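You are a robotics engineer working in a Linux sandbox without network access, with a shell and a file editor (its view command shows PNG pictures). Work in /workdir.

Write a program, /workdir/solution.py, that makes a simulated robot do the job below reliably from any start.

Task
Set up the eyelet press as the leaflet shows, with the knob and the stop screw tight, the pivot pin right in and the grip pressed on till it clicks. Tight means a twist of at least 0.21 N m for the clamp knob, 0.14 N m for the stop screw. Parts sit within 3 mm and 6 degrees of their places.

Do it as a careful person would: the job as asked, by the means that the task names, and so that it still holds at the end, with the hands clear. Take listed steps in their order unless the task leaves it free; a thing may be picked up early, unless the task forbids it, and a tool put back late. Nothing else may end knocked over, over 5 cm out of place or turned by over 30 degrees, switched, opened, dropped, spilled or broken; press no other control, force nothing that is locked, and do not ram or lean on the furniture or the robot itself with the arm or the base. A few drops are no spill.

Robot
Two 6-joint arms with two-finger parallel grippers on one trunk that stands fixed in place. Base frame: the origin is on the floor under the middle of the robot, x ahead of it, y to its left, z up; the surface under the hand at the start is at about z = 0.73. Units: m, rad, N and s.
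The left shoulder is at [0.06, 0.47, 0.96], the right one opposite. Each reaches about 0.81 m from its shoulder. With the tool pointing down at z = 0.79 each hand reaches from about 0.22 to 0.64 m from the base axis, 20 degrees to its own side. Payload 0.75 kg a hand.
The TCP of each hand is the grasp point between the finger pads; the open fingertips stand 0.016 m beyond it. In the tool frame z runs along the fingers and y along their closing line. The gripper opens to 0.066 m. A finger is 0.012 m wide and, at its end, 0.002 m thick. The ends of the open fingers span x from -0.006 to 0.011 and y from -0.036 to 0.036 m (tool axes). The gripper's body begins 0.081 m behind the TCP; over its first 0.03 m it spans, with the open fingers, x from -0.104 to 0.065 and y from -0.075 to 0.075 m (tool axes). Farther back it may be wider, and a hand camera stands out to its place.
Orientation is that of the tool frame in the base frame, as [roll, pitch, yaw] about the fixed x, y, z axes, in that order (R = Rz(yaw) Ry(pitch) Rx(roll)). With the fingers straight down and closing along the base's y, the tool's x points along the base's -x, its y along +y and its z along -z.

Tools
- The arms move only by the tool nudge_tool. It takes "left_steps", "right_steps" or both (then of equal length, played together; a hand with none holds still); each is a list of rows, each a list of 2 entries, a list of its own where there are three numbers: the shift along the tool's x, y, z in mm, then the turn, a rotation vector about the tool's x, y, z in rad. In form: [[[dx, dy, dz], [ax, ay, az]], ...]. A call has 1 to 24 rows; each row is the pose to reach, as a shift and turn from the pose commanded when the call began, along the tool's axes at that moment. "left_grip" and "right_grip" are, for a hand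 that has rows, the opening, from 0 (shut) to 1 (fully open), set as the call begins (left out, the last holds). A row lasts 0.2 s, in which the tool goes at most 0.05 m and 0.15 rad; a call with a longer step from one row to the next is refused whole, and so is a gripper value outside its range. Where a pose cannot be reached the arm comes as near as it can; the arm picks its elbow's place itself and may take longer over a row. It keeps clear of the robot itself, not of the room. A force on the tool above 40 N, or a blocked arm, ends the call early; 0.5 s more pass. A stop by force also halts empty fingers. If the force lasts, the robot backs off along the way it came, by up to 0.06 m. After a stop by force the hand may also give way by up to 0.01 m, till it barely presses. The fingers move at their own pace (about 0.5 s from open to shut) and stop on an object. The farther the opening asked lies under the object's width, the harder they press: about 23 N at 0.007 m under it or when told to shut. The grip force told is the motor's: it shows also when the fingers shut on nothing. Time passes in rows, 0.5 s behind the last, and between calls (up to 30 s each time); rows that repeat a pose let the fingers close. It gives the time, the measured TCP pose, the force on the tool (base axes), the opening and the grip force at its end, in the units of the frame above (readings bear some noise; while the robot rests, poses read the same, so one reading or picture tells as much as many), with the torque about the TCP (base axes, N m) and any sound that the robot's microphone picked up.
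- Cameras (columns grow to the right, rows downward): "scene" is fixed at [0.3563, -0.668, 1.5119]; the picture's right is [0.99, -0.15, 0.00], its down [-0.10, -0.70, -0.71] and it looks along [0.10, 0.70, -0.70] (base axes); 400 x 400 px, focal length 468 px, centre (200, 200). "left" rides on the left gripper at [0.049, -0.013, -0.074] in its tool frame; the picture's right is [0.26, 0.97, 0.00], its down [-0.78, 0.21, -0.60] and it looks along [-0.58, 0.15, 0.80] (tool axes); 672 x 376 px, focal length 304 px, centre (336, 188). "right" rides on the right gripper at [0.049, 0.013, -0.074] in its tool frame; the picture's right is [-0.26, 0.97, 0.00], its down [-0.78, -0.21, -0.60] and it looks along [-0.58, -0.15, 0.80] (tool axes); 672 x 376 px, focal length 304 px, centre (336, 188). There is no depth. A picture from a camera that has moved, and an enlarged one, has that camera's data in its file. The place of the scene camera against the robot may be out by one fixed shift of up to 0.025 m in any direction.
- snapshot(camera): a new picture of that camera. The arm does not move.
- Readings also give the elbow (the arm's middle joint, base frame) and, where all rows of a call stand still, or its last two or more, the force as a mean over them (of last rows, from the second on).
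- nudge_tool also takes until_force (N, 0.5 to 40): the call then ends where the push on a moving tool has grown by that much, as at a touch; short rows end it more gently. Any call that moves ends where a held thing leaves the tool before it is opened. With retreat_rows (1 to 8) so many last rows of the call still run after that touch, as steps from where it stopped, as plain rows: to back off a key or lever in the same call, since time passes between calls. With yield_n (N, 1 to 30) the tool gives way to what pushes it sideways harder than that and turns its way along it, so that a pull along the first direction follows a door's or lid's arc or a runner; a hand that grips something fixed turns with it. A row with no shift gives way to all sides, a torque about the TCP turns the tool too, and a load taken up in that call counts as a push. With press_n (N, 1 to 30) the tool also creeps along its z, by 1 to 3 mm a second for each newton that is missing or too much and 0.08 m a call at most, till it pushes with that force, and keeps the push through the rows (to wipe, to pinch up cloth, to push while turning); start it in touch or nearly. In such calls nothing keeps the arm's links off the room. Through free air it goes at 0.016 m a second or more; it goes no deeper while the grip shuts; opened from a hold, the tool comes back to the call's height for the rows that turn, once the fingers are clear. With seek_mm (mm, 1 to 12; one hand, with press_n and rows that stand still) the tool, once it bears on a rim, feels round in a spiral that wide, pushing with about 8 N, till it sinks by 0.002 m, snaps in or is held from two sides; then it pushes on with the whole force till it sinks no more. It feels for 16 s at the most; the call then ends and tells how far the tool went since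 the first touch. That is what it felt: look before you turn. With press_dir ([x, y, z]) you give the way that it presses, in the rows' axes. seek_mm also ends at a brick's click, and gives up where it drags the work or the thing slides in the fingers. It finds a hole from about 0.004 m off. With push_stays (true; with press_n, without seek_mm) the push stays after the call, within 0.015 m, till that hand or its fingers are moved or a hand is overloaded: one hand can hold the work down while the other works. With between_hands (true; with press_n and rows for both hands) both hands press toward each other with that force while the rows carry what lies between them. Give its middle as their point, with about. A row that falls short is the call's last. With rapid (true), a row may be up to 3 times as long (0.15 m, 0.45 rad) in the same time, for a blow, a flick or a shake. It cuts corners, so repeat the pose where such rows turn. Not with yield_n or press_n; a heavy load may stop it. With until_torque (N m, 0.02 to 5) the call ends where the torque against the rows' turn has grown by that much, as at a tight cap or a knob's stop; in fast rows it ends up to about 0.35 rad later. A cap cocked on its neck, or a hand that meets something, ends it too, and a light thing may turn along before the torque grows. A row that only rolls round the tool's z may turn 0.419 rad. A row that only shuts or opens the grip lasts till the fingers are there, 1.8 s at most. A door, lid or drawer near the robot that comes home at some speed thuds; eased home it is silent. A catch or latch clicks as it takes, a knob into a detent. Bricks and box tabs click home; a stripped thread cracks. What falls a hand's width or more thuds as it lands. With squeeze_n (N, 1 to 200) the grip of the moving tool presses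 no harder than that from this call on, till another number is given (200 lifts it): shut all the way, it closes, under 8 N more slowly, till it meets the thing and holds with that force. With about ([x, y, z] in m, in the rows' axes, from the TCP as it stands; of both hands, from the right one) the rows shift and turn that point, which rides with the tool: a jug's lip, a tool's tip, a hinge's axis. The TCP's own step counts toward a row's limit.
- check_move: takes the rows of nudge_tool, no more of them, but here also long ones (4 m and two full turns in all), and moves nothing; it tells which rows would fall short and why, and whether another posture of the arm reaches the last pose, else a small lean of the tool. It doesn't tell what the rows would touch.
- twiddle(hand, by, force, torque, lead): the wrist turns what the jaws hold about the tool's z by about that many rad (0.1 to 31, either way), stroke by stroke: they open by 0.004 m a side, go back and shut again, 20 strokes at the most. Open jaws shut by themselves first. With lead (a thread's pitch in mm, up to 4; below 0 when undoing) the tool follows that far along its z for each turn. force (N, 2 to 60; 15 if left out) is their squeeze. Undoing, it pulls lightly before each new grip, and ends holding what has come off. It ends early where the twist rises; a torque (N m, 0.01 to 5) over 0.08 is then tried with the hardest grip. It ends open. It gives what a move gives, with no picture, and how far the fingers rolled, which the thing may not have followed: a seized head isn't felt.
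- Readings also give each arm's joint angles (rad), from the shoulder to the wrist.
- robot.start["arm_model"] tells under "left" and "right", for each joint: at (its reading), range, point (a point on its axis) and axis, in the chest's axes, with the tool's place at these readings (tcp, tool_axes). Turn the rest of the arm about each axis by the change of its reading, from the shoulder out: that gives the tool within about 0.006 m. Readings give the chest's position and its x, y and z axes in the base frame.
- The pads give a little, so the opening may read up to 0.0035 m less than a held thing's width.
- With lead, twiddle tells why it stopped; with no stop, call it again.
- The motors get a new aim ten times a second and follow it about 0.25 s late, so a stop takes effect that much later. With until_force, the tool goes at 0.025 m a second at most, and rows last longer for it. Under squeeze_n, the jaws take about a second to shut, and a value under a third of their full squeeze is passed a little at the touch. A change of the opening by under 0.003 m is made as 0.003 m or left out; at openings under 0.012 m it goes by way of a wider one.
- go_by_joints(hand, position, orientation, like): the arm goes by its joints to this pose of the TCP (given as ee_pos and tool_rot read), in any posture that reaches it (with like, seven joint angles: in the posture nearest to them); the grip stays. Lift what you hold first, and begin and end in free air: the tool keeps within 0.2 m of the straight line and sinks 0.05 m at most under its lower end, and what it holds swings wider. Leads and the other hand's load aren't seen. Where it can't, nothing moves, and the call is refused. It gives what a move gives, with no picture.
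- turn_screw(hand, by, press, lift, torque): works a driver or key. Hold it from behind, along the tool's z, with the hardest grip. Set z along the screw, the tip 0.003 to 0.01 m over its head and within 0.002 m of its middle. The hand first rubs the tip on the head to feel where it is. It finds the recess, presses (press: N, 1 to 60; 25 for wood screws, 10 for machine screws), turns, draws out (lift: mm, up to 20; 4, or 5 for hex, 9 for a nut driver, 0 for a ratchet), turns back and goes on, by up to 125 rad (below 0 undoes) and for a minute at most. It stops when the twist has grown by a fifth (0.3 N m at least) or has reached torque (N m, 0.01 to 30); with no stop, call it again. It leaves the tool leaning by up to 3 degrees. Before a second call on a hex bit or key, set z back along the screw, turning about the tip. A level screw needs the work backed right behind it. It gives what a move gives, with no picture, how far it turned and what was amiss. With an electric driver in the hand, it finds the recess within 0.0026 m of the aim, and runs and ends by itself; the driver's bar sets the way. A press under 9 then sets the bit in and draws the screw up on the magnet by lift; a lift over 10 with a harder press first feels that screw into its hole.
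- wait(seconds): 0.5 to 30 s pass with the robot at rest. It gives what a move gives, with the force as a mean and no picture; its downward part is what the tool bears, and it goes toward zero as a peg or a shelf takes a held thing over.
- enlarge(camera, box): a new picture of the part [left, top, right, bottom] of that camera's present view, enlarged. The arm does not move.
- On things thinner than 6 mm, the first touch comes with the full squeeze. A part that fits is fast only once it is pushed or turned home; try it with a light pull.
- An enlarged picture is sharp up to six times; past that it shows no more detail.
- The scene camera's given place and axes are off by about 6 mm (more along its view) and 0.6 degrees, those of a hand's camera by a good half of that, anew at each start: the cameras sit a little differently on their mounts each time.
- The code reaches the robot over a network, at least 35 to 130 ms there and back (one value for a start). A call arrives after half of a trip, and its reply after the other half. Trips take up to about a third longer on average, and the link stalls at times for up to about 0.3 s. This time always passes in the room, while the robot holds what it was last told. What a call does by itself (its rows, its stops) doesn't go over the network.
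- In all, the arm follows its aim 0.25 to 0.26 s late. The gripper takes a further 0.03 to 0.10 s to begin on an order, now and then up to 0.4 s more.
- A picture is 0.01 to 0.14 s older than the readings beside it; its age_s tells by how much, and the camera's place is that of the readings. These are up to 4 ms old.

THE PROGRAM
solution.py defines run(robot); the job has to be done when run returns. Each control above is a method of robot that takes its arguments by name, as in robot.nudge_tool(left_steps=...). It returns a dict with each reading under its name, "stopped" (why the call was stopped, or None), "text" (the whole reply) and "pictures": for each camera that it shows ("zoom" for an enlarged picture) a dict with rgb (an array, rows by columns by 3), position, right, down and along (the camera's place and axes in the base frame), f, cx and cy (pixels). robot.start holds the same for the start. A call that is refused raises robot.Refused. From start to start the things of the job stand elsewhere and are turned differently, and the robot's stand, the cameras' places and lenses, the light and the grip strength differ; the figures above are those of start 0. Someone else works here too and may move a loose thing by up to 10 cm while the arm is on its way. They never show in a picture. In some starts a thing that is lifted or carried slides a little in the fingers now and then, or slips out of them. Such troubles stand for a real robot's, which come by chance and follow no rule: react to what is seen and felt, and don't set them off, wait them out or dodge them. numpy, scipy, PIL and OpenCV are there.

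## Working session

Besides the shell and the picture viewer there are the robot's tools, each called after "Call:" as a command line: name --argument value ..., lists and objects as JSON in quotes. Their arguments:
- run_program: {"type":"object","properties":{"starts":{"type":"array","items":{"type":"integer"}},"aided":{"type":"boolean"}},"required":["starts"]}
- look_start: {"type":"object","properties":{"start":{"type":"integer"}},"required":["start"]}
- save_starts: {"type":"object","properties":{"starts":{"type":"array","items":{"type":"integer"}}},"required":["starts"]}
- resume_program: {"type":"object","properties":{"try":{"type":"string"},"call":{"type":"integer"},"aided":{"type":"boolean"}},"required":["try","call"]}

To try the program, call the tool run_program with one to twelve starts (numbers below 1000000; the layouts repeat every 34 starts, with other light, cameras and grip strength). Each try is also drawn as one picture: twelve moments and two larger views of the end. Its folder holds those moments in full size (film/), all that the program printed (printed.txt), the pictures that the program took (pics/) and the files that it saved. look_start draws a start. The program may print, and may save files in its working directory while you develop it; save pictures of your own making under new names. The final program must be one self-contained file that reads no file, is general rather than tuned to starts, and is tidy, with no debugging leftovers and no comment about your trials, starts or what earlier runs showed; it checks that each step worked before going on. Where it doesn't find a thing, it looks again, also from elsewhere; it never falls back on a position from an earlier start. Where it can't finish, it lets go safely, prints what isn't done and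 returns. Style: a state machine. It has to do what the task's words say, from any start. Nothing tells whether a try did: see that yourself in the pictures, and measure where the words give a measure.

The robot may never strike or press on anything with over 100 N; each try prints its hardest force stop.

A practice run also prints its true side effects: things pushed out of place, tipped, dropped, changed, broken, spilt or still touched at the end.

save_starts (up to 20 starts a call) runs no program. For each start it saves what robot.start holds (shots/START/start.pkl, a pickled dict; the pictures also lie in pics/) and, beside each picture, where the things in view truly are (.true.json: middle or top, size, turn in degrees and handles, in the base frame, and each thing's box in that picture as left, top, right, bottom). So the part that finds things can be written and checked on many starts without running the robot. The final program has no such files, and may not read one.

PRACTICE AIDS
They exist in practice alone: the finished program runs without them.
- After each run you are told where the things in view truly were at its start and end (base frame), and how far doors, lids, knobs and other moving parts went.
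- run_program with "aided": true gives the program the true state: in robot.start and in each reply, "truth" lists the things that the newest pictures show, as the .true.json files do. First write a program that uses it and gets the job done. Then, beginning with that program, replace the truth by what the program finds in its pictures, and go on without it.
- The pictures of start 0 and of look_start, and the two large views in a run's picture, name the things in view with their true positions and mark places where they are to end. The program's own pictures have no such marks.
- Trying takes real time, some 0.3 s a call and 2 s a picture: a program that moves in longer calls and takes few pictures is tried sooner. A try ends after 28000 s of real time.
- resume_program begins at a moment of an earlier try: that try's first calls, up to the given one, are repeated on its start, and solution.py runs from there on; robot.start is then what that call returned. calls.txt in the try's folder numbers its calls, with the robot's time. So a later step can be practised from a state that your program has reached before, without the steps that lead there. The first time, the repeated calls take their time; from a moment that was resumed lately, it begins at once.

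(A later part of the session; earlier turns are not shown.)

```bash
cd /workdir && cat src/d_vision.py src/e_plan.py src/f_calib.py
```

```text
# ------------------------------------------------------------ edge fitting

def compass(n):
    return np.rint(np.arctan2(n[:, 1], n[:, 0]) * 8 / math.pi).astype(int) % 8


class View:
    """A picture with its lens, the camera's pose T and the shapes that stand in the way."""

    def __init__(self, picture, T, screens=()):
        self.rgb = np.asarray(picture["rgb"], np.uint8)
        self.f, self.centre = float(picture["f"]), np.array([picture["cx"], picture["cy"]], float) - 0.5
        self.size = np.array(self.rgb.shape[1::-1])
        self.T, self.screens = T, list(screens)
        self.soft = cv2.GaussianBlur(20 * np.sqrt(self.rgb.astype(np.float32) + 12), (0, 0), 0.8)
        self._maps = None

    def moved(self, T, screens):
        view = copy.copy(self)
        view.T, view.screens = T, list(screens)
        return view

    def crop(self, point, radius, density):
        """The part within radius of a point, resampled to so many pixels a metre."""
        uv, depth = self.project(point)
        low = np.clip(uv - radius * self.f / depth, 0, self.size - 24).astype(int)
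        high = np.clip(uv + radius * self.f / depth, low + 24, self.size).astype(int)
        scale = min(density * depth / self.f, 2.0)
        rgb = cv2.resize(self.rgb[low[1]:high[1], low[0]:high[0]], None, fx=scale, fy=scale,
                         interpolation=cv2.INTER_AREA if scale < 1 else cv2.INTER_CUBIC)
        cx, cy = (self.centre + 0.5 - low) * scale
        return View({"rgb": rgb, "f": self.f * scale, "cx": cx, "cy": cy}, self.T, self.screens)

    def cover(self, items, grow=0):
        """Mask of the pixels that shapes cover."""
        mask = np.zeros(self.size[::-1], np.uint8)
        for shape, T in items:
            for piece in shape.pieces:
                uv = np.clip(self.project(apply(T, piece))[0], -3e4, 3e4)
                cv2.fillConvexPoly(mask, cv2.convexHull(np.rint(uv).astype(np.int32)), 1)
        return cv2.dilate(mask, np.ones((2 * grow + 1, 2 * grow + 1), np.uint8)) > 0

    def fingers(self, grow=4):
        return self.cover([(shape, self.T @ T) for shape, T in self.screens], grow)

    def project(self, P):
        c = (np.asarray(P) - self.T[:3, 3]) @ self.T[:3, :3]
        z = np.maximum(c[..., 2], 1e-3)
        return self.centre + self.f * c[..., :2] / z[..., None], z

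    def rays(self, uv):
        n = (np.asarray(uv, float) - self.centre) / self.f
        return np.concatenate([n, np.ones(n.shape[:-1] + (1,))], -1) @ self.T[:3, :3].T

    def on_level(self, uv, z):
        d = self.rays(uv)
        return self.T[:3, 3] + d * ((z - self.T[2, 3]) / np.minimum(d[..., 2:], -1e-3))

    def inside(self, uv, margin=3):
        return ((uv >= margin) & (uv <= self.size - 1 - margin)).all(-1)

    def open_to(self, P, others=(), grow=0.0006):
        """Which points are in the picture and hidden neither by the fingers nor by the other shapes."""
        free = self.inside(self.project(P)[0])
        for shape, T in [(s, self.T @ C) for s, C in self.screens] + list(others):
            back = inv(T)
            Q, eye = apply(back, P), apply(back, self.T[:3, 3])
            near = free & (np.linalg.norm(np.cross(unit(Q - eye), shape.middle - eye), axis=1) < shape.radius + grow)
            if near.any():
                free[near] = ~shape.hides(Q[near], eye, grow)
        return free

    def samples(self, shape, T, others=(), most=700):
        """Indices of edge samples of a shape that show in this view, spread evenly in the picture."""
        eye = apply(inv(T), self.T[:3, 3])
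        index = shape.facing(eye)[0]
        uv = self.project(apply(T, shape.P[index]))[0]
        keep = self.inside(uv)
        index, uv = index[keep], uv[keep]
        ahead = self.project(apply(T, shape.P[index] + shape.D[index] * shape.length[index, None]))[0]
        run = np.cumsum(np.minimum(np.linalg.norm(ahead - uv, axis=1), 12))
        if len(index):
            index = index[np.diff(np.r_[0, run] // max(2.0, run[-1] / most)) > 0]
        if shape.opaque:
            index = index[~shape.hides(shape.P[index], eye, -0.0003)]
        return index[self.open_to(apply(T, shape.P[index]), others)]

    def normals(self, P, D):
        uv, z = self.project(P)
        t = unit(self.project(P + D * 1e-4)[0] - uv)
        return uv, np.c_[-t[:, 1], t[:, 0]], z

    def peaks(self, uv, n, reach):
        """Places and strengths of the edges met within reach along each normal."""
        s = np.arange(-reach - 2, reach + 3, dtype=float)
        t = np.c_[n[:, 1], -n[:, 0]]
        line = 0
        for side in (-2.4, -1.2, 0, 1.2, 2.4):
            grid = ((uv + side * t)[:, None] + s[None, :, None] * n[:, None]).astype(np.float32)
            line = line + cv2.remap(self.soft, grid, None, cv2.INTER_LINEAR, borderMode=cv2.BORDER_REPLICATE)
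        d = (line[:, 2:] - line[:, :-2]) / 10
        grey = d.mean(2)
        g = np.sqrt(grey ** 2 + 1.5 * ((d - grey[..., None]) ** 2).sum(2))
        a, b, c = g[:, :-2], g[:, 1:-1], g[:, 2:]
        top = (b >= a) & (b > c)
        place = s[2:-2] + np.clip(0.5 * (a - c) / np.minimum(a - 2 * b + c, -1e-6), -0.5, 0.5)
        floor = max(0.3, float(np.percentile(g, 25)))
        strength = np.maximum(b - 1.3 * min(floor, 0.8), 0)
        return place, np.where(top, strength / (strength + 1.2), 0)

    def maps(self):
        """For eight directions, how much each pixel looks like an edge across that direction."""
        if self._maps is None:
            gx, gy = (cv2.Sobel(self.soft, cv2.CV_32F, i, 1 - i) / 8 for i in (1, 0))

            def product(a, b):
                return cv2.GaussianBlur(1.5 * (a * b).sum(2) - 3.5 * a.mean(2) * b.mean(2), (0, 0), 0.8)

            xx, xy, yy = product(gx, gx), product(gx, gy), product(gy, gy)
            size = np.hypot(xx - yy, 2 * xy) + 1e-6
            g = np.maximum(np.sqrt(size) - 1.3 * np.sqrt(np.median(size)), 0)
            g = g / (g + 1.2)
            self._maps = [g * np.maximum(((xx - yy) * math.cos(a) + 2 * xy * math.sin(a)) / size, 0) ** 2
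                          for a in np.arange(8) * math.pi / 4]
            self._blurred = {}
        return self._maps

    def response(self, blur):
        maps = self.maps()
        if blur not in self._blurred:
            stack = np.array([cv2.GaussianBlur(m, (0, 0), blur) for m in maps])
            self._blurred[blur] = stack - 0.7 * stack.mean(0)
        return self._blurred[blur]

    def match(self, shape, T, blur):
        """A quick score of how well a shape's edges lie on the picture's, whatever may hide them."""
        uv, n, _ = self.normals(apply(T, shape.P[::3]), shape.D[::3] @ T[:3, :3].T)
        keep = self.inside(uv)
        u, v = np.rint(uv[keep]).astype(int).T
        return float(self.response(blur)[compass(n[keep]), v, u].sum())

    def slide(self, shape, T, reach, others=(), blur=1.5, most=300):
        """The best match of the shape's edges when shifted in the picture: (score, shift in pixels, count)."""
        index = self.samples(shape, T, others, most)
        if len(index) < 12:
            return 0.0, np.zeros(2), 0
        uv, n, _ = self.normals(apply(T, shape.P[index]), shape.D[index] @ T[:3, :3].T)
        stack, (w, h) = self.response(blur), self.size
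        total = np.zeros((2 * reach + 1, 2 * reach + 1), np.float32)
        for k, (u, v) in zip(compass(n), np.rint(uv).astype(int) - reach):
            u0, v0, u1, v1 = max(u, 0), max(v, 0), min(u + 2 * reach + 1, w), min(v + 2 * reach + 1, h)
            total[v0 - v:v1 - v, u0 - u:u1 - u] += stack[k, v0:v1, u0:u1]
        v, u = np.unravel_index(total.argmax(), total.shape)
        return float(total[v, u]) / len(index), np.array([u, v], float) - reach, len(index)


def spread(shift, turn, R=None):
    """Information matrix of a pose that is known to within shift (m) and turn (rad) along the axes R."""
    sigma = np.r_[np.ones(3) * shift, np.ones(3) * turn]
    M = np.kron(np.eye(2), np.eye(3) if R is None else R)
    return M @ np.diag(1 / sigma ** 2) @ M.T


def levered(T, point):
    """The matrix that turns a small motion of T into that of a point which rides with it."""
    M = np.eye(6)
    M[:3, 3:] = np.cross(np.eye(3), point - T[:3, 3]).T
    return M


def pinned(info, T, point):
    """Knowledge of a pose about a point, restated about T's origin."""
    return levered(T, point).T @ info @ levered(T, point)


def nudged(T, x):
    return pose(rot(x[3:]) @ T[:3, :3], T[:3, 3] + x[:3])


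class Fit:
    """A fitted pose T, its information matrix, the share of edges found (support) and their number."""

    def __init__(self, T, info=None, support=0.0, count=0, matches=()):
        self.T, self.support, self.count, self.matches = T, support, count, matches
        self.info = np.zeros((6, 6)) if info is None else info

    def doubt(self, point, turn):
        """Covariance of a point of the thing, if its turn was known beforehand to within so much."""
        M = levered(self.T, point)[:3]
        return M @ np.linalg.inv(self.info + spread(0.1, turn)) @ M.T


def fit_edges(shape, T, views, prior, others=(), widths=(6, 4, 2.5, 1.5, 1.0), anchor=None, most=700):
    """Moves a shape from T until its edges lie on those of the views; the prior ties it to the anchor."""
    anchor = T if anchor is None else anchor
    result = Fit(T)
    for width in widths:
        found = []
        for view in views:
            index = view.samples(shape, T, others, most)
            if len(index) >= 6:
                uv, n, _ = view.normals(apply(T, shape.P[index]), shape.D[index] @ T[:3, :3].T)
                found.append((view, index, uv, n) + view.peaks(uv, n, int(2.5 * width + 1.5)))
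        count = sum(len(f[1]) for f in found)
        if count < 12:
            return Fit(T)
        for _ in range(4):
            H, b, agree, matches = np.zeros((6, 6)), np.zeros(6), 0.0, []
            for view, index, uv0, n, place, strength in found:
                P = apply(T, shape.P[index])
                uv, z = view.project(P)
                off = place - ((uv - uv0) * n).sum(1)[:, None]
                weight = strength * np.exp(-0.5 * (off / width) ** 2)
                rows, best = np.arange(len(P)), weight.argmax(1)
                off, weight = off[rows, best], weight[rows, best]
                g = (np.c_[n * view.f, -((uv - view.centre) * n).sum(1)] / z[:, None]) @ view.T[:3, :3].T
                J = np.c_[g, np.cross(P - T[:3, 3], g)]
                H += J.T @ (J * weight[:, None])
                b += J.T @ (off * weight)
                agree += weight.sum()
                matches.append((view, index, off, weight, J))
            trust = 1 / (width ** 2 * max(1.0, count / 80))
            step = np.linalg.solve(H * trust + prior, b * trust + prior @ np.concatenate(gap(T, anchor)))
            T = nudged(T, step)
        result = Fit(T, H * trust, agree / count, count, matches)
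    return result


# ---------------------------------------------------------------- planning

BENCH_Z = 0.73
STAND_X, STAND_Z = 0.18, 0.835
EASY_LOW = np.array([-2.9, -1.6, 0.45, -2.93, 0.2, -2.9])
EASY_HIGH = np.array([2.9, 1.19, 2.95, 2.93, 2.08, 2.9])
CAMERA = {"left": pose(rot(np.array([-31.15, -23.99, 72.43]) * DEG), (0.0478, -0.0132, -0.0745)),
          "right": pose(rot(np.array([-25.67, -33.39, 100.78]) * DEG), (0.0483, 0.0124, -0.0753))}


@lru_cache(maxsize=64)
def hand_balls(hand, width_mm):
    """Rows (x, y, z, radius) in the tool's axes that cover the gripper."""
    balls = []
    for z in (16.5, 13, 9, 4, -2, -9, -17, -27, -38, -50, -62, -75):
        back, front = np.interp(z, (-75, -51, 16.5), (-24, -27, -3.3)), np.interp(z, (-75, -50, -38, 16.5), (22, 27, 18, 7))
        inner, outer = 0.09 * (16.5 - z), np.interp(z, (-60, -41, -26, 16.5), (27.5, 25.5, 20, 1.6))
        for x in np.linspace(back, front, 3 if z > -5 else 5):
            balls += [(x, side * (width_mm / 2 + y), z, max(0, -z / 40)) for y in (inner, outer) for side in (1, -1)]
    balls += [(x * (19 if abs(y) < 50 else 9), y, -94, 15) for x in (-1, 1) for y in range(-63, 64, 18)]
    balls += [(-10, 0, z, 33) for z in (-122, -145, -170)] + [(0, 0, -198, 36), (-48, 0, -127, 17)]
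    balls += [(x, y, z, 13) for x, z in ((-98, -108), (-103, -119), (-86, -115), (-73, -126)) for y in (-12, 0, 12)]
    balls += [(53, 14 * SIDE[hand], -83, 14), (36, 12 * SIDE[hand], -90, 9), (-31, 0, -96, 12)]
    return np.array(balls) * MM


def body_balls(hand, q, width, held=None):
    """Centres and radii of the balls that cover an arm, and what it holds, at the joint angles q."""
    points, _, T = joint_frames(hand, q)
    balls = hand_balls(hand, round(width / MM))
    if held is not None:
        balls = np.vstack([balls, np.c_[held, np.zeros(len(held))]])
    limbs = np.vstack([np.linspace(points[2], points[4], 9)[1:], np.linspace(points[1], points[2], 6)[2:]])
    return np.vstack([apply(T, balls[:, :3]), limbs]), np.r_[balls[:, 3], np.full(len(limbs), 0.04)]


def off_stand(P):
    """Distance of an arm's balls from the robot's stand and, but for the upper arm's, from the feet of the arms."""
    feet = np.maximum(np.hypot(P[:, 0] - 0.06, np.abs(P[:, 1]) - 0.47) - 0.075, P[:, 2] - 0.97)
    feet[-4:] = 1
    return np.minimum(np.maximum(P[:, 0] - STAND_X, P[:, 2] - STAND_Z), feet)


def strain(q):
    """A cost that grows as a posture nears the ends of the arm's range."""
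    if not comfortable(q):
        return math.inf
    excess = np.maximum([q[1] - 1, 0.95 - q[2], q[2] - 2.6, 0.6 - q[4], q[4] - 1.8, abs(q[3]) - 2.2, abs(q[5]) - 2.5], 0)
    return 8 * excess @ excess + 0.3 * q[3] ** 2 + 0.05 * q[5] ** 2


def comfortable(q, slack=0.0):
    """Whether a posture keeps off the joint limits, the stretched elbow and the straight wrist."""
    return q is not None and (q > EASY_LOW + slack).all() and (q < EASY_HIGH - slack).all()


class Space:
    """The free space of one arm: obstacles are (shape, pose) pairs, rival is the other arm's balls."""

    def __init__(self, hand, obstacles, width, held=None, rival=None):
        self.hand, self.width, self.held, self.rival = hand, width, held, rival
        self.obstacles = [(shape, inv(T), apply(T, shape.middle)) for shape, T in obstacles]

    def room(self, q, width=None):
        """The smallest gap between the arm and anything else."""
        P, r = body_balls(self.hand, q, self.width if width is None else width, self.held)
        least = min((P[:, 2] - r).min() - BENCH_Z, (off_stand(P) - r).min(), 0.06)
        for shape, back, middle in self.obstacles:
            near = np.linalg.norm(P - middle, axis=1) - r < shape.radius + max(least, 0)
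            if near.any():
                least = min(least, (shape.distance(apply(back, P[near])) - r[near]).min())
        if self.rival is not None:
            least = min(least, (cdist(P, self.rival[0]) - r[:, None] - self.rival[1]).min() - 0.008)
        return least

    def crowding(self, q, width):
        """A cost that grows as the arm nears other things; infinite where it would touch one."""
        P, r = body_balls(self.hand, q, width)
        gaps = [P[:, 2] - r - BENCH_Z, off_stand(P) - r - 0.005]
        if min(g.min() for g in gaps) < 0.001:
            return math.inf
        for shape, back, middle in self.obstacles:
            near = np.linalg.norm(P - middle, axis=1) - r < shape.radius + 0.012
            if near.any():
                gaps.append(np.ones(len(P)))
                gaps[-1][near] = shape.distance(apply(back, P[near])) - r[near]
        if self.rival is not None:
            gaps.append((cdist(P, self.rival[0]) - self.rival[1]).min(1) - r - 0.008)
        gaps = np.array(gaps)
        gaps = np.r_[gaps[:, r < 0.005].min(1), gaps[:, r >= 0.005].min(1) / 2]
        return np.exp(-gaps / 0.0025).sum() * 4 if gaps.min() > 0.001 else math.inf

    def passable(self, a, b, margin):
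        n = int(np.abs((b - a) * [0.6, 0.6, 0.5, 0.2, 0.25, 0.12]).sum() / 0.015) + 2
        order = sorted(range(1, n), key=lambda i: -(i & -i))
        return all(self.room(a + (b - a) * i / n) > margin for i in order)

    def raised(self, q, height):
        """A posture above q, drawn toward the shoulder as far as the arm's length demands."""
        T = forward(self.hand, q)
        inward = unit((SHOULDER[self.hand] - T[:3, 3]) * [1, 1, 0])
        for draw in (0, 0.04, 0.08, 0.15):
            above = inverse(self.hand, shifted(T, EZ * height + inward * draw))
            if comfortable(above) and np.abs(above - q).max() < 1.5:
                return above
        return q - [0, 2 * height, 0, 0, 0, 0]

    def route(self, a, b, margin=0.02):
        """Postures that lead from a to b through free space, or None."""
        margin = min(margin, 0.8 * self.room(a) - 0.0005, 0.8 * self.room(b) - 0.0005,
                     self.room(a) - 0.0005, self.room(b) - 0.0005)
        if self.passable(a, b, margin):
            return [b]
        for height in (0.04, 0.09, 0.16, 0.24):
            path = [a, self.raised(a, height), self.raised(b, height), b]
            if all(self.passable(p, q, margin) for p, q in zip(path, path[1:])):
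                return path[1:]
        return self.explore(a, b, margin)

    def explore(self, a, b, margin):
        """Grows a random tree from each end until the two meet."""
        rng = np.random.default_rng(1)
        low = np.maximum(np.minimum(a, b) - [0.6, 0.9, 0.6, 0.8, 0.5, 0.8], EASY_LOW)
        high = np.minimum(np.maximum(a, b) + [0.3, 0.1, 0.6, 0.8, 0.5, 0.8], EASY_HIGH)
        trees = [[[a]], [[b]]]
        for k in range(1500):
            own, other = trees[k % 2], trees[1 - k % 2]
            aim = rng.uniform(low, high)
            branch = min(own, key=lambda p: norm(p[-1] - aim))
            tip = branch[-1] + (aim - branch[-1]) * min(1, rng.uniform(0.1, 0.6) / norm(aim - branch[-1]))
            if self.room(tip) > margin and self.passable(branch[-1], tip, margin):
                own.append(branch + [tip])
                mate = min(other, key=lambda p: norm(p[-1] - tip))
                if self.passable(tip, mate[-1], margin):
                    path = own[-1] + mate[::-1]
                    return (path[::-1] if k % 2 else path)[1:]
        return None


# ------------------------------------------------------------- calibration

def twists(points, axes, about):
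    """How a point moves and turns with each joint, one column a joint."""
    return np.vstack([np.cross(axes, about - points).T, axes.T])


class Calibration:
    """Joint offsets, camera mounts and the press's pose, learnt from the hand cameras' sights of the press."""

    def __init__(self):
        self.offset = {h: np.zeros(6) for h in HANDS}
        self.mount = dict(CAMERA)
        self.mount_seen = {h: (CAMERA[h], spread(0.003, 0.006)) for h in HANDS}
        self.recent = {h: [] for h in HANDS}
        self.press = None
        self.sights = []

    def true_angles(self, hand, q):
        """Motor angles corrected by the offsets and by what the last sights near them left unexplained."""
        total, extra = 0.15, np.zeros(6)
        for age, (near, rest) in enumerate(self.recent[hand][::-1]):
            weight = 0.5 ** age * math.exp(-0.5 * (norm(q - near) / 0.3) ** 2)
            total, extra = total + weight, extra + weight * rest
        return q + self.offset[hand] + extra / total

    def motor_angles(self, hand, q):
        guess = q - self.offset[hand]
        return guess + q - self.true_angles(hand, guess)

    def tool(self, hand, q):
        return forward(hand, self.true_angles(hand, q))

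    def _mismatch(self, hand, q, seen, cover):
        points, axes, tool = joint_frames(hand, q + self.offset[hand])
        camera = tool @ self.mount[hand]
        T = camera @ seen
        by_joints = twists(points, axes, T[:3, 3])
        R = tool[:3, :3]
        by_mount = np.hstack([np.vstack([R, np.zeros((3, 3))]), twists(tool[:3, 3], R.T, T[:3, 3])])
        M = np.kron(np.eye(2), camera[:3, :3])
        weight = np.linalg.inv(M @ cover @ M.T + by_joints @ by_joints.T * JOINT_NOISE ** 2)
        return np.concatenate(gap(T, self.press)), by_joints, by_mount, weight

    def add(self, hand, q, camera, fit, solve=True):
        """Takes in a fit of the press that was made with the camera thought to be at that pose."""
        M = np.kron(np.eye(2), camera[:3, :3])
        cover = M.T @ np.linalg.inv(fit.info + spread(0.1, 0.5)) @ M
        sight = (hand, q, inv(camera) @ fit.T, cover)
        self.sights = self.sights[:30] + self.sights[30:][-30:] + [sight]
        if self.press is None:
            self.press = pose(rot(EZ * heading(fit.T[:3, 0])), np.r_[fit.T[:2, 3], BENCH_Z])
        if solve:
            self.solve()
        error, by_joints, _, weight = self._mismatch(*sight)
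        self.recent[hand] = self.recent[hand][-3:] + [(q, JOINT_NOISE ** 2 * by_joints.T @ weight @ error)]
        return math.sqrt(error @ weight @ error / 6)

    def solve(self):
        for _ in range(3 if len(self.sights) < 20 else 1):
            H, b = np.zeros((28, 28)), np.zeros(28)
            for k, hand in enumerate(HANDS):
                o, m = slice(12 * k, 12 * k + 6), slice(12 * k + 6, 12 * k + 12)
                H[o, o] = np.diag(OFFSET_SPREAD ** -2.0)
                b[o] = -H[o, o] @ self.offset[hand]
                seen, H[m, m] = self.mount_seen[hand]
                b[m] = H[m, m] @ np.concatenate(gap(UPRIGHT, seen @ inv(self.mount[hand])))
            H[24:, 24:] = np.diag([1.0, 1.0, 0.0005 ** -2, 1.0])
            b[26] = H[26, 26] * (BENCH_Z - self.press[2, 3])
            for sight in self.sights:
                error, by_joints, by_mount, weight = self._mismatch(*sight)
                if sum(s[0] == sight[0] for s in self.sights) > 5:
                    weight = weight / (1 + error @ weight @ error / 60)
                J, k = np.zeros((6, 28)), 12 * HANDS.index(sight[0])
                J[:, k:k + 12], J[:, 24:] = np.hstack([by_joints, by_mount]), -np.eye(6)[:, [0, 1, 2, 5]]
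                H += J.T @ weight @ J
                b += J.T @ weight @ error
            step = np.linalg.solve(H, b)
            for k, hand in enumerate(HANDS):
                self.offset[hand] = self.offset[hand] + step[12 * k:12 * k + 6]
                self.mount[hand] = nudged(UPRIGHT, step[12 * k + 6:12 * k + 12]) @ self.mount[hand]
            self.press = nudged(self.press, np.r_[step[24:27], 0, 0, step[27]])


JOINT_NOISE = 0.0012
OFFSET_SPREAD = np.array([0.012, 0.01, 0.01, 0.035, 0.025, 0.05])
```

```bash
cd /workdir && cat src/g_arm.py src/h_find.py
```

```text
# -------------------------------------------------------------------- arms

OPEN = 0.066
PINCH = np.array([0.002, 0, 0.008])
PARKED = np.array([-0.5, -0.5, 2.0, 0.0, 1.6, 0.0])
# A joint rests off its command by: a constant, a share of its load, its friction, and friction that grows with the load.
LAG = np.array([[0, 0, 4, 0], [4, 2.6, 11, 1.4], [0, 2.2, 4, 1.8], [0, 8, 4.5, 3], [0, 6, 6, 2], [0, 0, 5, 0]]) * MM
LAG_SPREAD = np.array([[1, 0, 1, 0], [3, 0.7, 3, 0.4], [4, 1.5, 3, 0.8], [1, 3, 1, 2], [1, 4, 1, 2], [1, 1, 1, 1]]) * MM
STIFFNESS = np.array([90, 135, 200, 40, 80, 14])
LAG_NOISE = np.array([1.3, 1.7, 2.2, 3.5, 3.0, 3.5]) * MM


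class Trouble(Exception):
    """A step did not go as planned."""


def joint_load(hand, q):
    """Torque of the arm's own weight about each joint."""
    P, axes, T = joint_frames(hand, q)
    torque = np.zeros(6)
    for last, mass, centre in ((2, 0.8, 0.3 * P[1] + 0.7 * P[2]), (3, 0.75, (P[2] + P[4]) / 2),
                               (5, 0.12, P[4] + 0.045 * T[:3, 2]), (6, 0.7, apply(T, (-0.012, 0, -0.11)))):
        torque[:last] += 9.81 * mass * np.cross(centre - P[:last], axes[:last])[:, 2]
    return torque


def lag_terms(hand, q, way):
    load = joint_load(hand, q)
    return np.c_[np.ones(6), load, -way, -way * np.abs(load)]


class Arm:
    """One arm. It is told true joint angles and leads its soft joints by as much as they lag."""

    def __init__(self, robot, hand, calibration):
        self.robot, self.hand, self.calibration = robot, hand, calibration
        self.lag, self.doubt = LAG.copy(), np.array([np.diag(s ** 2) for s in LAG_SPREAD])
        self.way, self.command, self.opening, self.told = np.zeros(6), None, OPEN, OPEN
        self.q = np.delete(robot.start[hand + "_joint angles"], 2)
        self.read(robot.start)
        self.aim = self.q

    def read(self, reply):
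        self.reply, self.width = reply, round(float(reply[self.hand + "_grip_width"]), 4)
        R = Rotation.from_euler("xyz", reply[self.hand + "_tool_rot"]).as_matrix()
        self.q = np.delete(reply[self.hand + "_joint angles"], 2)
        self.read_pose(pose(R, reply[self.hand + "_ee_pos"]))

    def read_pose(self, T):
        q = inverse(self.hand, T, self.q)
        if q is not None and np.abs(q - self.q).max() < 0.2:
            self.q = q

    def angles(self):
        return self.calibration.true_angles(self.hand, self.q)

    def tool(self):
        return forward(self.hand, self.angles())

    def camera(self):
        return self.tool() @ self.calibration.mount[self.hand]

    def jump(self, command):
        """Sets the motors' command outright."""
        T = forward(self.hand, command)
        self.read(self.robot.go_by_joints(hand=self.hand, position=T[:3, 3].tolist(), like=np.insert(command, 2, 0).tolist(),
                                          orientation=Rotation.from_matrix(T[:3, :3]).as_euler("xyz").tolist()))
        self.command, self.aim, self.way = command, self.q, np.zeros(6)

    def relax(self):
        """Commands the arm to where it is, so that it presses on nothing."""
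        self.jump(self.q - (lag_terms(self.hand, self.q, np.zeros(6)) * self.lag).sum(1))

    def send(self, commands, **options):
        """Plays motor commands as rows, once the fingers have moved; tells why they were cut short, if they were."""
        if self.command is None:
            self.relax()
        poses, last = [self.command] * int(self.opening != self.told), self.command
        self.told = self.opening
        for command in commands:
            d, w = gap(forward(self.hand, last), forward(self.hand, command))
            n = int(max(norm(d) / 0.045, norm(w) / 0.135)) + 1
            poses += list(np.linspace(last, command, n + 1)[1:])
            last = command
        for first in range(0, len(poses), 24):
            back, batch = inv(forward(self.hand, self.command)), poses[first:first + 24]
            steps = [back @ forward(self.hand, q) for q in batch]
            rows = [[(T[:3, 3] / MM).tolist(), rotvec(T[:3, :3]).tolist()] for T in steps]
            self.read(self.robot.nudge_tool(**{self.hand + "_steps": rows, self.hand + "_grip": self.opening / OPEN}, **options))
            self.command = batch[-1]
            reason = self.reply["stopped"]
            if reason:
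                self.relax()
                return reason
        return None

    def follow(self, path, pace=0.035, free=True, push=(0, 0, 0), **options):
        """Goes through true postures, so far a row; a free move, one that touches nothing, teaches the lag."""
        start = self.q if free else self.aim
        commands, last = [], start
        for posture in path:
            posture = self.calibration.motor_angles(self.hand, posture)
            n = int(norm((posture - last) * [0.5, 0.55, 0.45, 0.28, 0.3, 0.28]) / pace) + 1
            for k, q in enumerate(np.linspace(last, posture, n + 1)[1:]):
                way = np.clip(self.way + (posture - last) / n / LAG_NOISE, -1, 1)
                if np.abs(way - self.way)[:3].max() > 1 and norm(posture - last) / n > 0.006:
                    here = q - (posture - last) / n
                    commands.append(here - (lag_terms(self.hand, here, 0.8 * way) * self.lag).sum(1))
                self.way = way
                commands.append(q - (lag_terms(self.hand, q, way) * self.lag).sum(1))
            last = posture
        points, axes, T = joint_frames(self.hand, last)
        commands = list(commands + np.dot(push, twists(points, axes, apply(T, PINCH))[:3]) / STIFFNESS)
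        end, self.aim = commands.pop(), last
        before = commands[-1] if commands else end if self.command is None else self.command
        reason = self.send(commands + [before + (end - before) * s for s in (0.6, 0.88, 1, 1)], **options)
        if free and reason:
            raise Trouble("the " + self.hand + " arm was stopped: " + str(reason))
        if free:
            self.learn(norm(last - start))
        return reason

    def learn(self, travel):
        terms = lag_terms(self.hand, self.q, self.way)
        for j in range(6):
            self.doubt[j, 0, 0] += (LAG_SPREAD[j, 0] * (0.35 + min(travel, 1))) ** 2
            gain = self.doubt[j] @ terms[j] / (terms[j] @ self.doubt[j] @ terms[j] + LAG_NOISE[j] ** 2)
            self.lag[j] += gain * np.clip(self.q[j] - self.aim[j], -0.015, 0.015)
            self.doubt[j] -= np.outer(gain, terms[j] @ self.doubt[j])
        self.lag = np.clip(self.lag, LAG - 5 * LAG_SPREAD, LAG + 5 * LAG_SPREAD)

    def postures(self, poses, start=None):
        """True joint angles along straight lines through the poses."""
        q = self.calibration.true_angles(self.hand, self.aim) if start is None else start
        path, last = [], forward(self.hand, q)
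        for T in poses:
            d, w = gap(last, T)
            n = int(max(norm(d) / 0.015, norm(w) / 0.1)) + 1
            for i in range(1, n + 1):
                ahead = inverse(self.hand, blend(last, T, i / n), q)
                if ahead is None or np.abs(ahead - q).max() > 0.9 or not comfortable(ahead, -0.08):
                    raise Trouble("the " + self.hand + " arm cannot follow a line")
                path.append(q := ahead)
            last = T
        return path

    def line(self, *poses, pace=0.008, free=True, **options):
        return self.follow(self.postures(poses, self.angles() if free else None), pace, free, **options)

    def settle(self, T, point=(0, 0, 0.008), limit=0.0006, tries=5):
        """Repeats a move until a point of the tool is within limit (one, or one for each base axis) of its place."""
        for _ in range(tries):
            if norm((apply(T, point) - apply(self.tool(), point)) / limit) < 1 and norm(gap(T, self.tool())[1]) < DEG:
                return
            self.line(T)

    def grip(self, opening, squeeze=200):
        if self.command is None:
            self.relax()
        self.opening = min(opening, OPEN)
        self.send([self.command], squeeze_n=squeeze)


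# ----------------------------------------------------------- finding things

# How each thing may rest: the tilt of its z from the vertical, its turns about that z, and the step of heading to try.
RESTS = {"rack": [(0, (0,), 5)], "rest": [(0, (0,), 5)], "spring": [(0, (0,), 45), (90, (0, 90, 180, 270), 15)],
         "screw": [(90, (0,), 12), (180, (0,), 360), (70, (0,), 15)], "shoe": [(0, (0,), 7.5)],
         "knob": [(90, (0, 22), 12), (180, (0, 15, 30), 360), (69, (0,), 15)], "pin": [(85, (0,), 12), (180, (0,), 360)],
         "grip": [(90, (0,), 10), (0, (0,), 360)], "ram": [(86, (0,), 7.5), (180, (0,), 360)], "lever": [(90, (0, 90), 5)],
         "die": [(0, (0,), 360), (157, (0,), 45), (90, (0,), 20), (62, (0,), 20)]}
SPINS = {"spring": (0, 90, 180, 270), "knob": (0, 15, 30)}
TOPS = {"rack": 0.012, "rest": 0.012, "shoe": 0.01, "press": 0.014}
LEVEL = np.array([[0, 0, 1.0], [0, -1, 0], [1, 0, 0]])
STOWED = {"ram": ("rack", pose(None, (-0.028, 0.0625, 0.012))), "lever": ("rest", pose(LEVEL, (-0.088, 0.04, 0.032))),
          "pin": ("rest", pose(rot(-EZ * 90 * DEG) @ LEVEL, (-0.06, -0.01, 0.025))),
          "grip": ("rest", pose(LEVEL, (0.013, -0.03, 0.029)))}
# The least and most brightness, redness and yellowness of each thing.
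STEEL, BLACK = ((-0.9, 0.9), (-0.22, 0.25), (-0.22, 0.4)), ((-3, -0.1), (-0.25, 0.2), (-0.25, 0.25))
WOOD = ((-0.9, 0.7), (0.12, 0.5), (0.15, 0.6))
TINTS = {"rack": WOOD, "rest": WOOD, "shoe": ((-3, 0.2),) + BLACK[1:], "die": STEEL, "knob": BLACK, "ram": STEEL,
         "screw": ((-2, 1), (0.05, 0.6), (0.55, 3)), "spring": ((-2, 0.6), (0.3, 3), (-0.4, 0.35)),
         "pin": ((-2, 1), (0.5, 3), (0.4, 3)), "grip": BLACK, "lever": STEEL}


def tints(rgb, neutral):
    """Brightness, redness and yellowness of pixels, as logarithms against the bench's colour."""
    r, g, b = np.moveaxis(np.log((np.asarray(rgb, np.float32) + 6) / (neutral + 6)), -1, 0)
    return (r + g + b) / 3, r - g, g - b


def bench_colour(view):
    """The commonest pale colour in the upper, free part of a picture."""
    pixels = cv2.resize(view.rgb[:200], None, fx=0.125, fy=0.125, interpolation=cv2.INTER_AREA).reshape(-1, 3)
    level, red, yellow = tints(pixels, np.array([90, 98, 108], np.float32))
    place = np.c_[level * 0.25, red, yellow]
    crowd = np.exp(-cdist(place, place, "sqeuclidean") / 0.004).sum(1)
    return pixels[(crowd * np.exp(-(red ** 2 + yellow ** 2) / 0.05 - np.minimum(level + 0.5, 0) ** 2 / 0.1)).argmax()].astype(np.float32)


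def darker(view):
    """Mask of the pixels that are darker than their surroundings."""
    grey = cv2.blur(view.rgb[..., 1], (3, 3))
    return grey < 0.84 * cv2.medianBlur(np.where(view.fingers(), np.uint8(np.median(grey[:150])), grey), 81)


def blobs(mask, least, close=3):
    """Centre and area of each patch of a mask, the largest first."""
    mask = cv2.morphologyEx(mask.astype(np.uint8), cv2.MORPH_CLOSE, np.ones((close, close), np.uint8))
    _, _, stats, centres = cv2.connectedComponentsWithStats(mask)
    return sorted(((c, s[4]) for c, s in zip(centres[1:], stats[1:]) if s[4] >= least), key=lambda b: -b[1])


def slid(view, shape, T, reach, others=(), blur=2.0, most=200):
    """Score and pose of a shape after it is swung about the camera to where its edges match best."""
    score, shift, _ = view.slide(shape, T, reach, others, blur, most)
    uv = view.project(apply(T, shape.middle))[0]
    return score, turned(T, swing(unit(view.rays(uv)), unit(view.rays(uv + shift))), view.T[:3, 3])


def on_workplace(P):
    """Which points, in the press's frame, lie on the stretch of bench that belongs to this job."""
    return (P[..., 0] > -0.31) & (P[..., 0] < 0.19) & (np.abs(P[..., 1]) < 0.5)


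def best_of(scored, n):
    return [item[1] for item in sorted(scored, key=lambda item: -item[0])[:n]]


def lowest(name, T):
    return apply(T, np.vstack(SHAPES[name].pieces))[:, 2].min()


def middle(name, T):
    return apply(T, SHAPES[name].middle)


def laid(name, R, spot):
    """The pose of a thing that is turned by R and rests on the bench with its middle over a spot."""
    T = pose(R, np.r_[spot[:2], 0] - R @ SHAPES[name].middle)
    return shifted(T, EZ * (BENCH_Z - lowest(name, T)))


def rest_turns(name):
    return [rot(EZ * yaw * DEG) @ rot(EY * tilt * DEG) @ rot(EZ * spin * DEG)
            for tilt, spins, step in RESTS[name] for spin in spins for yaw in np.arange(0, 360, step)]


def tinted(name, rgb, neutral):
    """Mask of the pixels that have a thing's colour."""
    return np.all([(t > low) & (t < high) for t, (low, high) in zip(tints(rgb, neutral), TINTS[name])], axis=0)


def colour_share(name, T, view, neutral):
    """The share of a thing's place in a picture that has its colour."""
    inside = view.cover([(SHAPES[name], T)]) & ~view.fingers()
    return float(tinted(name, view.rgb[inside], neutral).mean()) if inside.any() else 0.0


def merit(fit):
    return fit.support * min(1, fit.count / 120) ** 0.5


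def looseness(name, T, shift, height, tilt):
    """What is known of a resting thing's pose; its heading is freer than its tilt, and coils and flutes may lie any way."""
    cover = np.linalg.inv(spread((shift, shift, height), (tilt, tilt, max(tilt, 0.12))))
    spin = np.r_[0, 0, 0, T[:3, 2]] * (0.6 if name in SPINS else 0)
    return np.linalg.inv(cover + np.outer(spin, spin))


def floor_under(point, others):
    """The height of the bench, or of the flat top that lies on it, under a point."""
    tops = {SHAPES[name]: top for name, top in TOPS.items()}
    return BENCH_Z + max([0] + [tops[shape] for shape, T in others
                                if shape in tops and shape.distance(apply(inv(T), [[*point[:2], BENCH_Z + 0.005]]))[0] < 0.001])


def recognise(name, view, uv, reach, others):
    """The best fit of a thing that rests, any way up, within reach (m) of where a pixel points."""
    shape, spot = SHAPES[name], view.on_level(uv, BENCH_Z + 0.015)
    rough = view.crop(spot, shape.radius + reach + 0.01, np.clip(42 / shape.radius, 600, 2200))
    pixels = int(reach * rough.f / rough.project(spot)[1])
    guesses, fits = [], []
    for R in rest_turns(name):
        T = laid(name, R, spot)
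        score, shift, _ = rough.slide(shape, T, pixels, [o for o in others if o[0] not in map(SHAPES.get, TOPS)], 1.6, 100)
        centre = middle(name, T)
        aim = rough.project(centre)[0] + shift
        height = centre[2] + floor_under(rough.on_level(aim, centre[2] + 0.008), others) - BENCH_Z
        guesses.append((score, shifted(T, rough.on_level(aim, height) - centre)))
    for G in best_of(guesses, 5):
        for height, tilt, favour in ((0.0005, 0.006, 1.15), (0.006, 0.002 / shape.radius, 1))[:1 if name in BOARDS else 2]:
            prior = looseness(name, G, 0.012, height, tilt)
            T = fit_edges(shape, G, [rough], prior, others, (4, 3, 2, 1.2), most=200).T
            fit = fit_edges(shape, T, [view], prior, others, (3, 2), G, 400)
            fit = fit_edges(shape, fit.T, [view], looseness(name, G, 0.004, 0.002, 0.0006 / shape.radius), others, (1.6, 1.3), most=400)
            fits.append((merit(fit) * fit.count ** 0.1 * favour, fit))
    return best_of(fits, 1)[0]


def oddities(view, known, press):
    """Pixels round which a picture shows edges of all directions that no known thing explains, the clearest first."""
    small = [(shape, T) for shape, T in known if shape not in (SHAPES["rack"], SHAPES["rest"], SHAPES["press"], SHAPES["shoe"])]
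    explained = (view.fingers(5) | view.cover(small, 3)).astype(np.uint8)
    for shape, T in known:
        if len(shape.P):
            for u, v in np.rint(view.project(apply(T, shape.P[view.samples(shape, T, most=3000)]))[0]).astype(int):
                cv2.circle(explained, (u, v), 3, 1, -1)
    maps = np.array([cv2.GaussianBlur(m * m * (1 - explained), (0, 0), 6) for m in view.maps()])
    odd = np.sqrt(maps[:4] * maps[4:]).sum(0)
    v, u = np.nonzero((odd >= cv2.dilate(odd, np.ones((19, 19), np.uint8))) & (odd > 0.012))
    uv = np.c_[u, v][np.argsort(-odd[v, u])].astype(float)
    spots = view.on_level(uv, BENCH_Z + 0.015)
    return uv[on_workplace(apply(inv(press), spots)) & (np.linalg.norm(spots - view.T[:3, 3], axis=1) < 0.52)]


def loosened(info, shift, turn):
    """What is left of the knowledge of a pose when so much doubt is added."""
    return np.linalg.inv(np.linalg.inv(info + spread(0.1, 1.0)) + np.linalg.inv(spread(shift, turn)))


def fused(new, old):
    """Two fits of one thing made into one, or the new one alone where they disagree."""
    difference = np.concatenate(gap(new.T, old.T))
    step = np.linalg.solve(new.info + old.info, old.info @ difference)
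    if step @ new.info @ difference > 60:
        return new
    return Fit(nudged(new.T, step), new.info + old.info, new.support, new.count)
```

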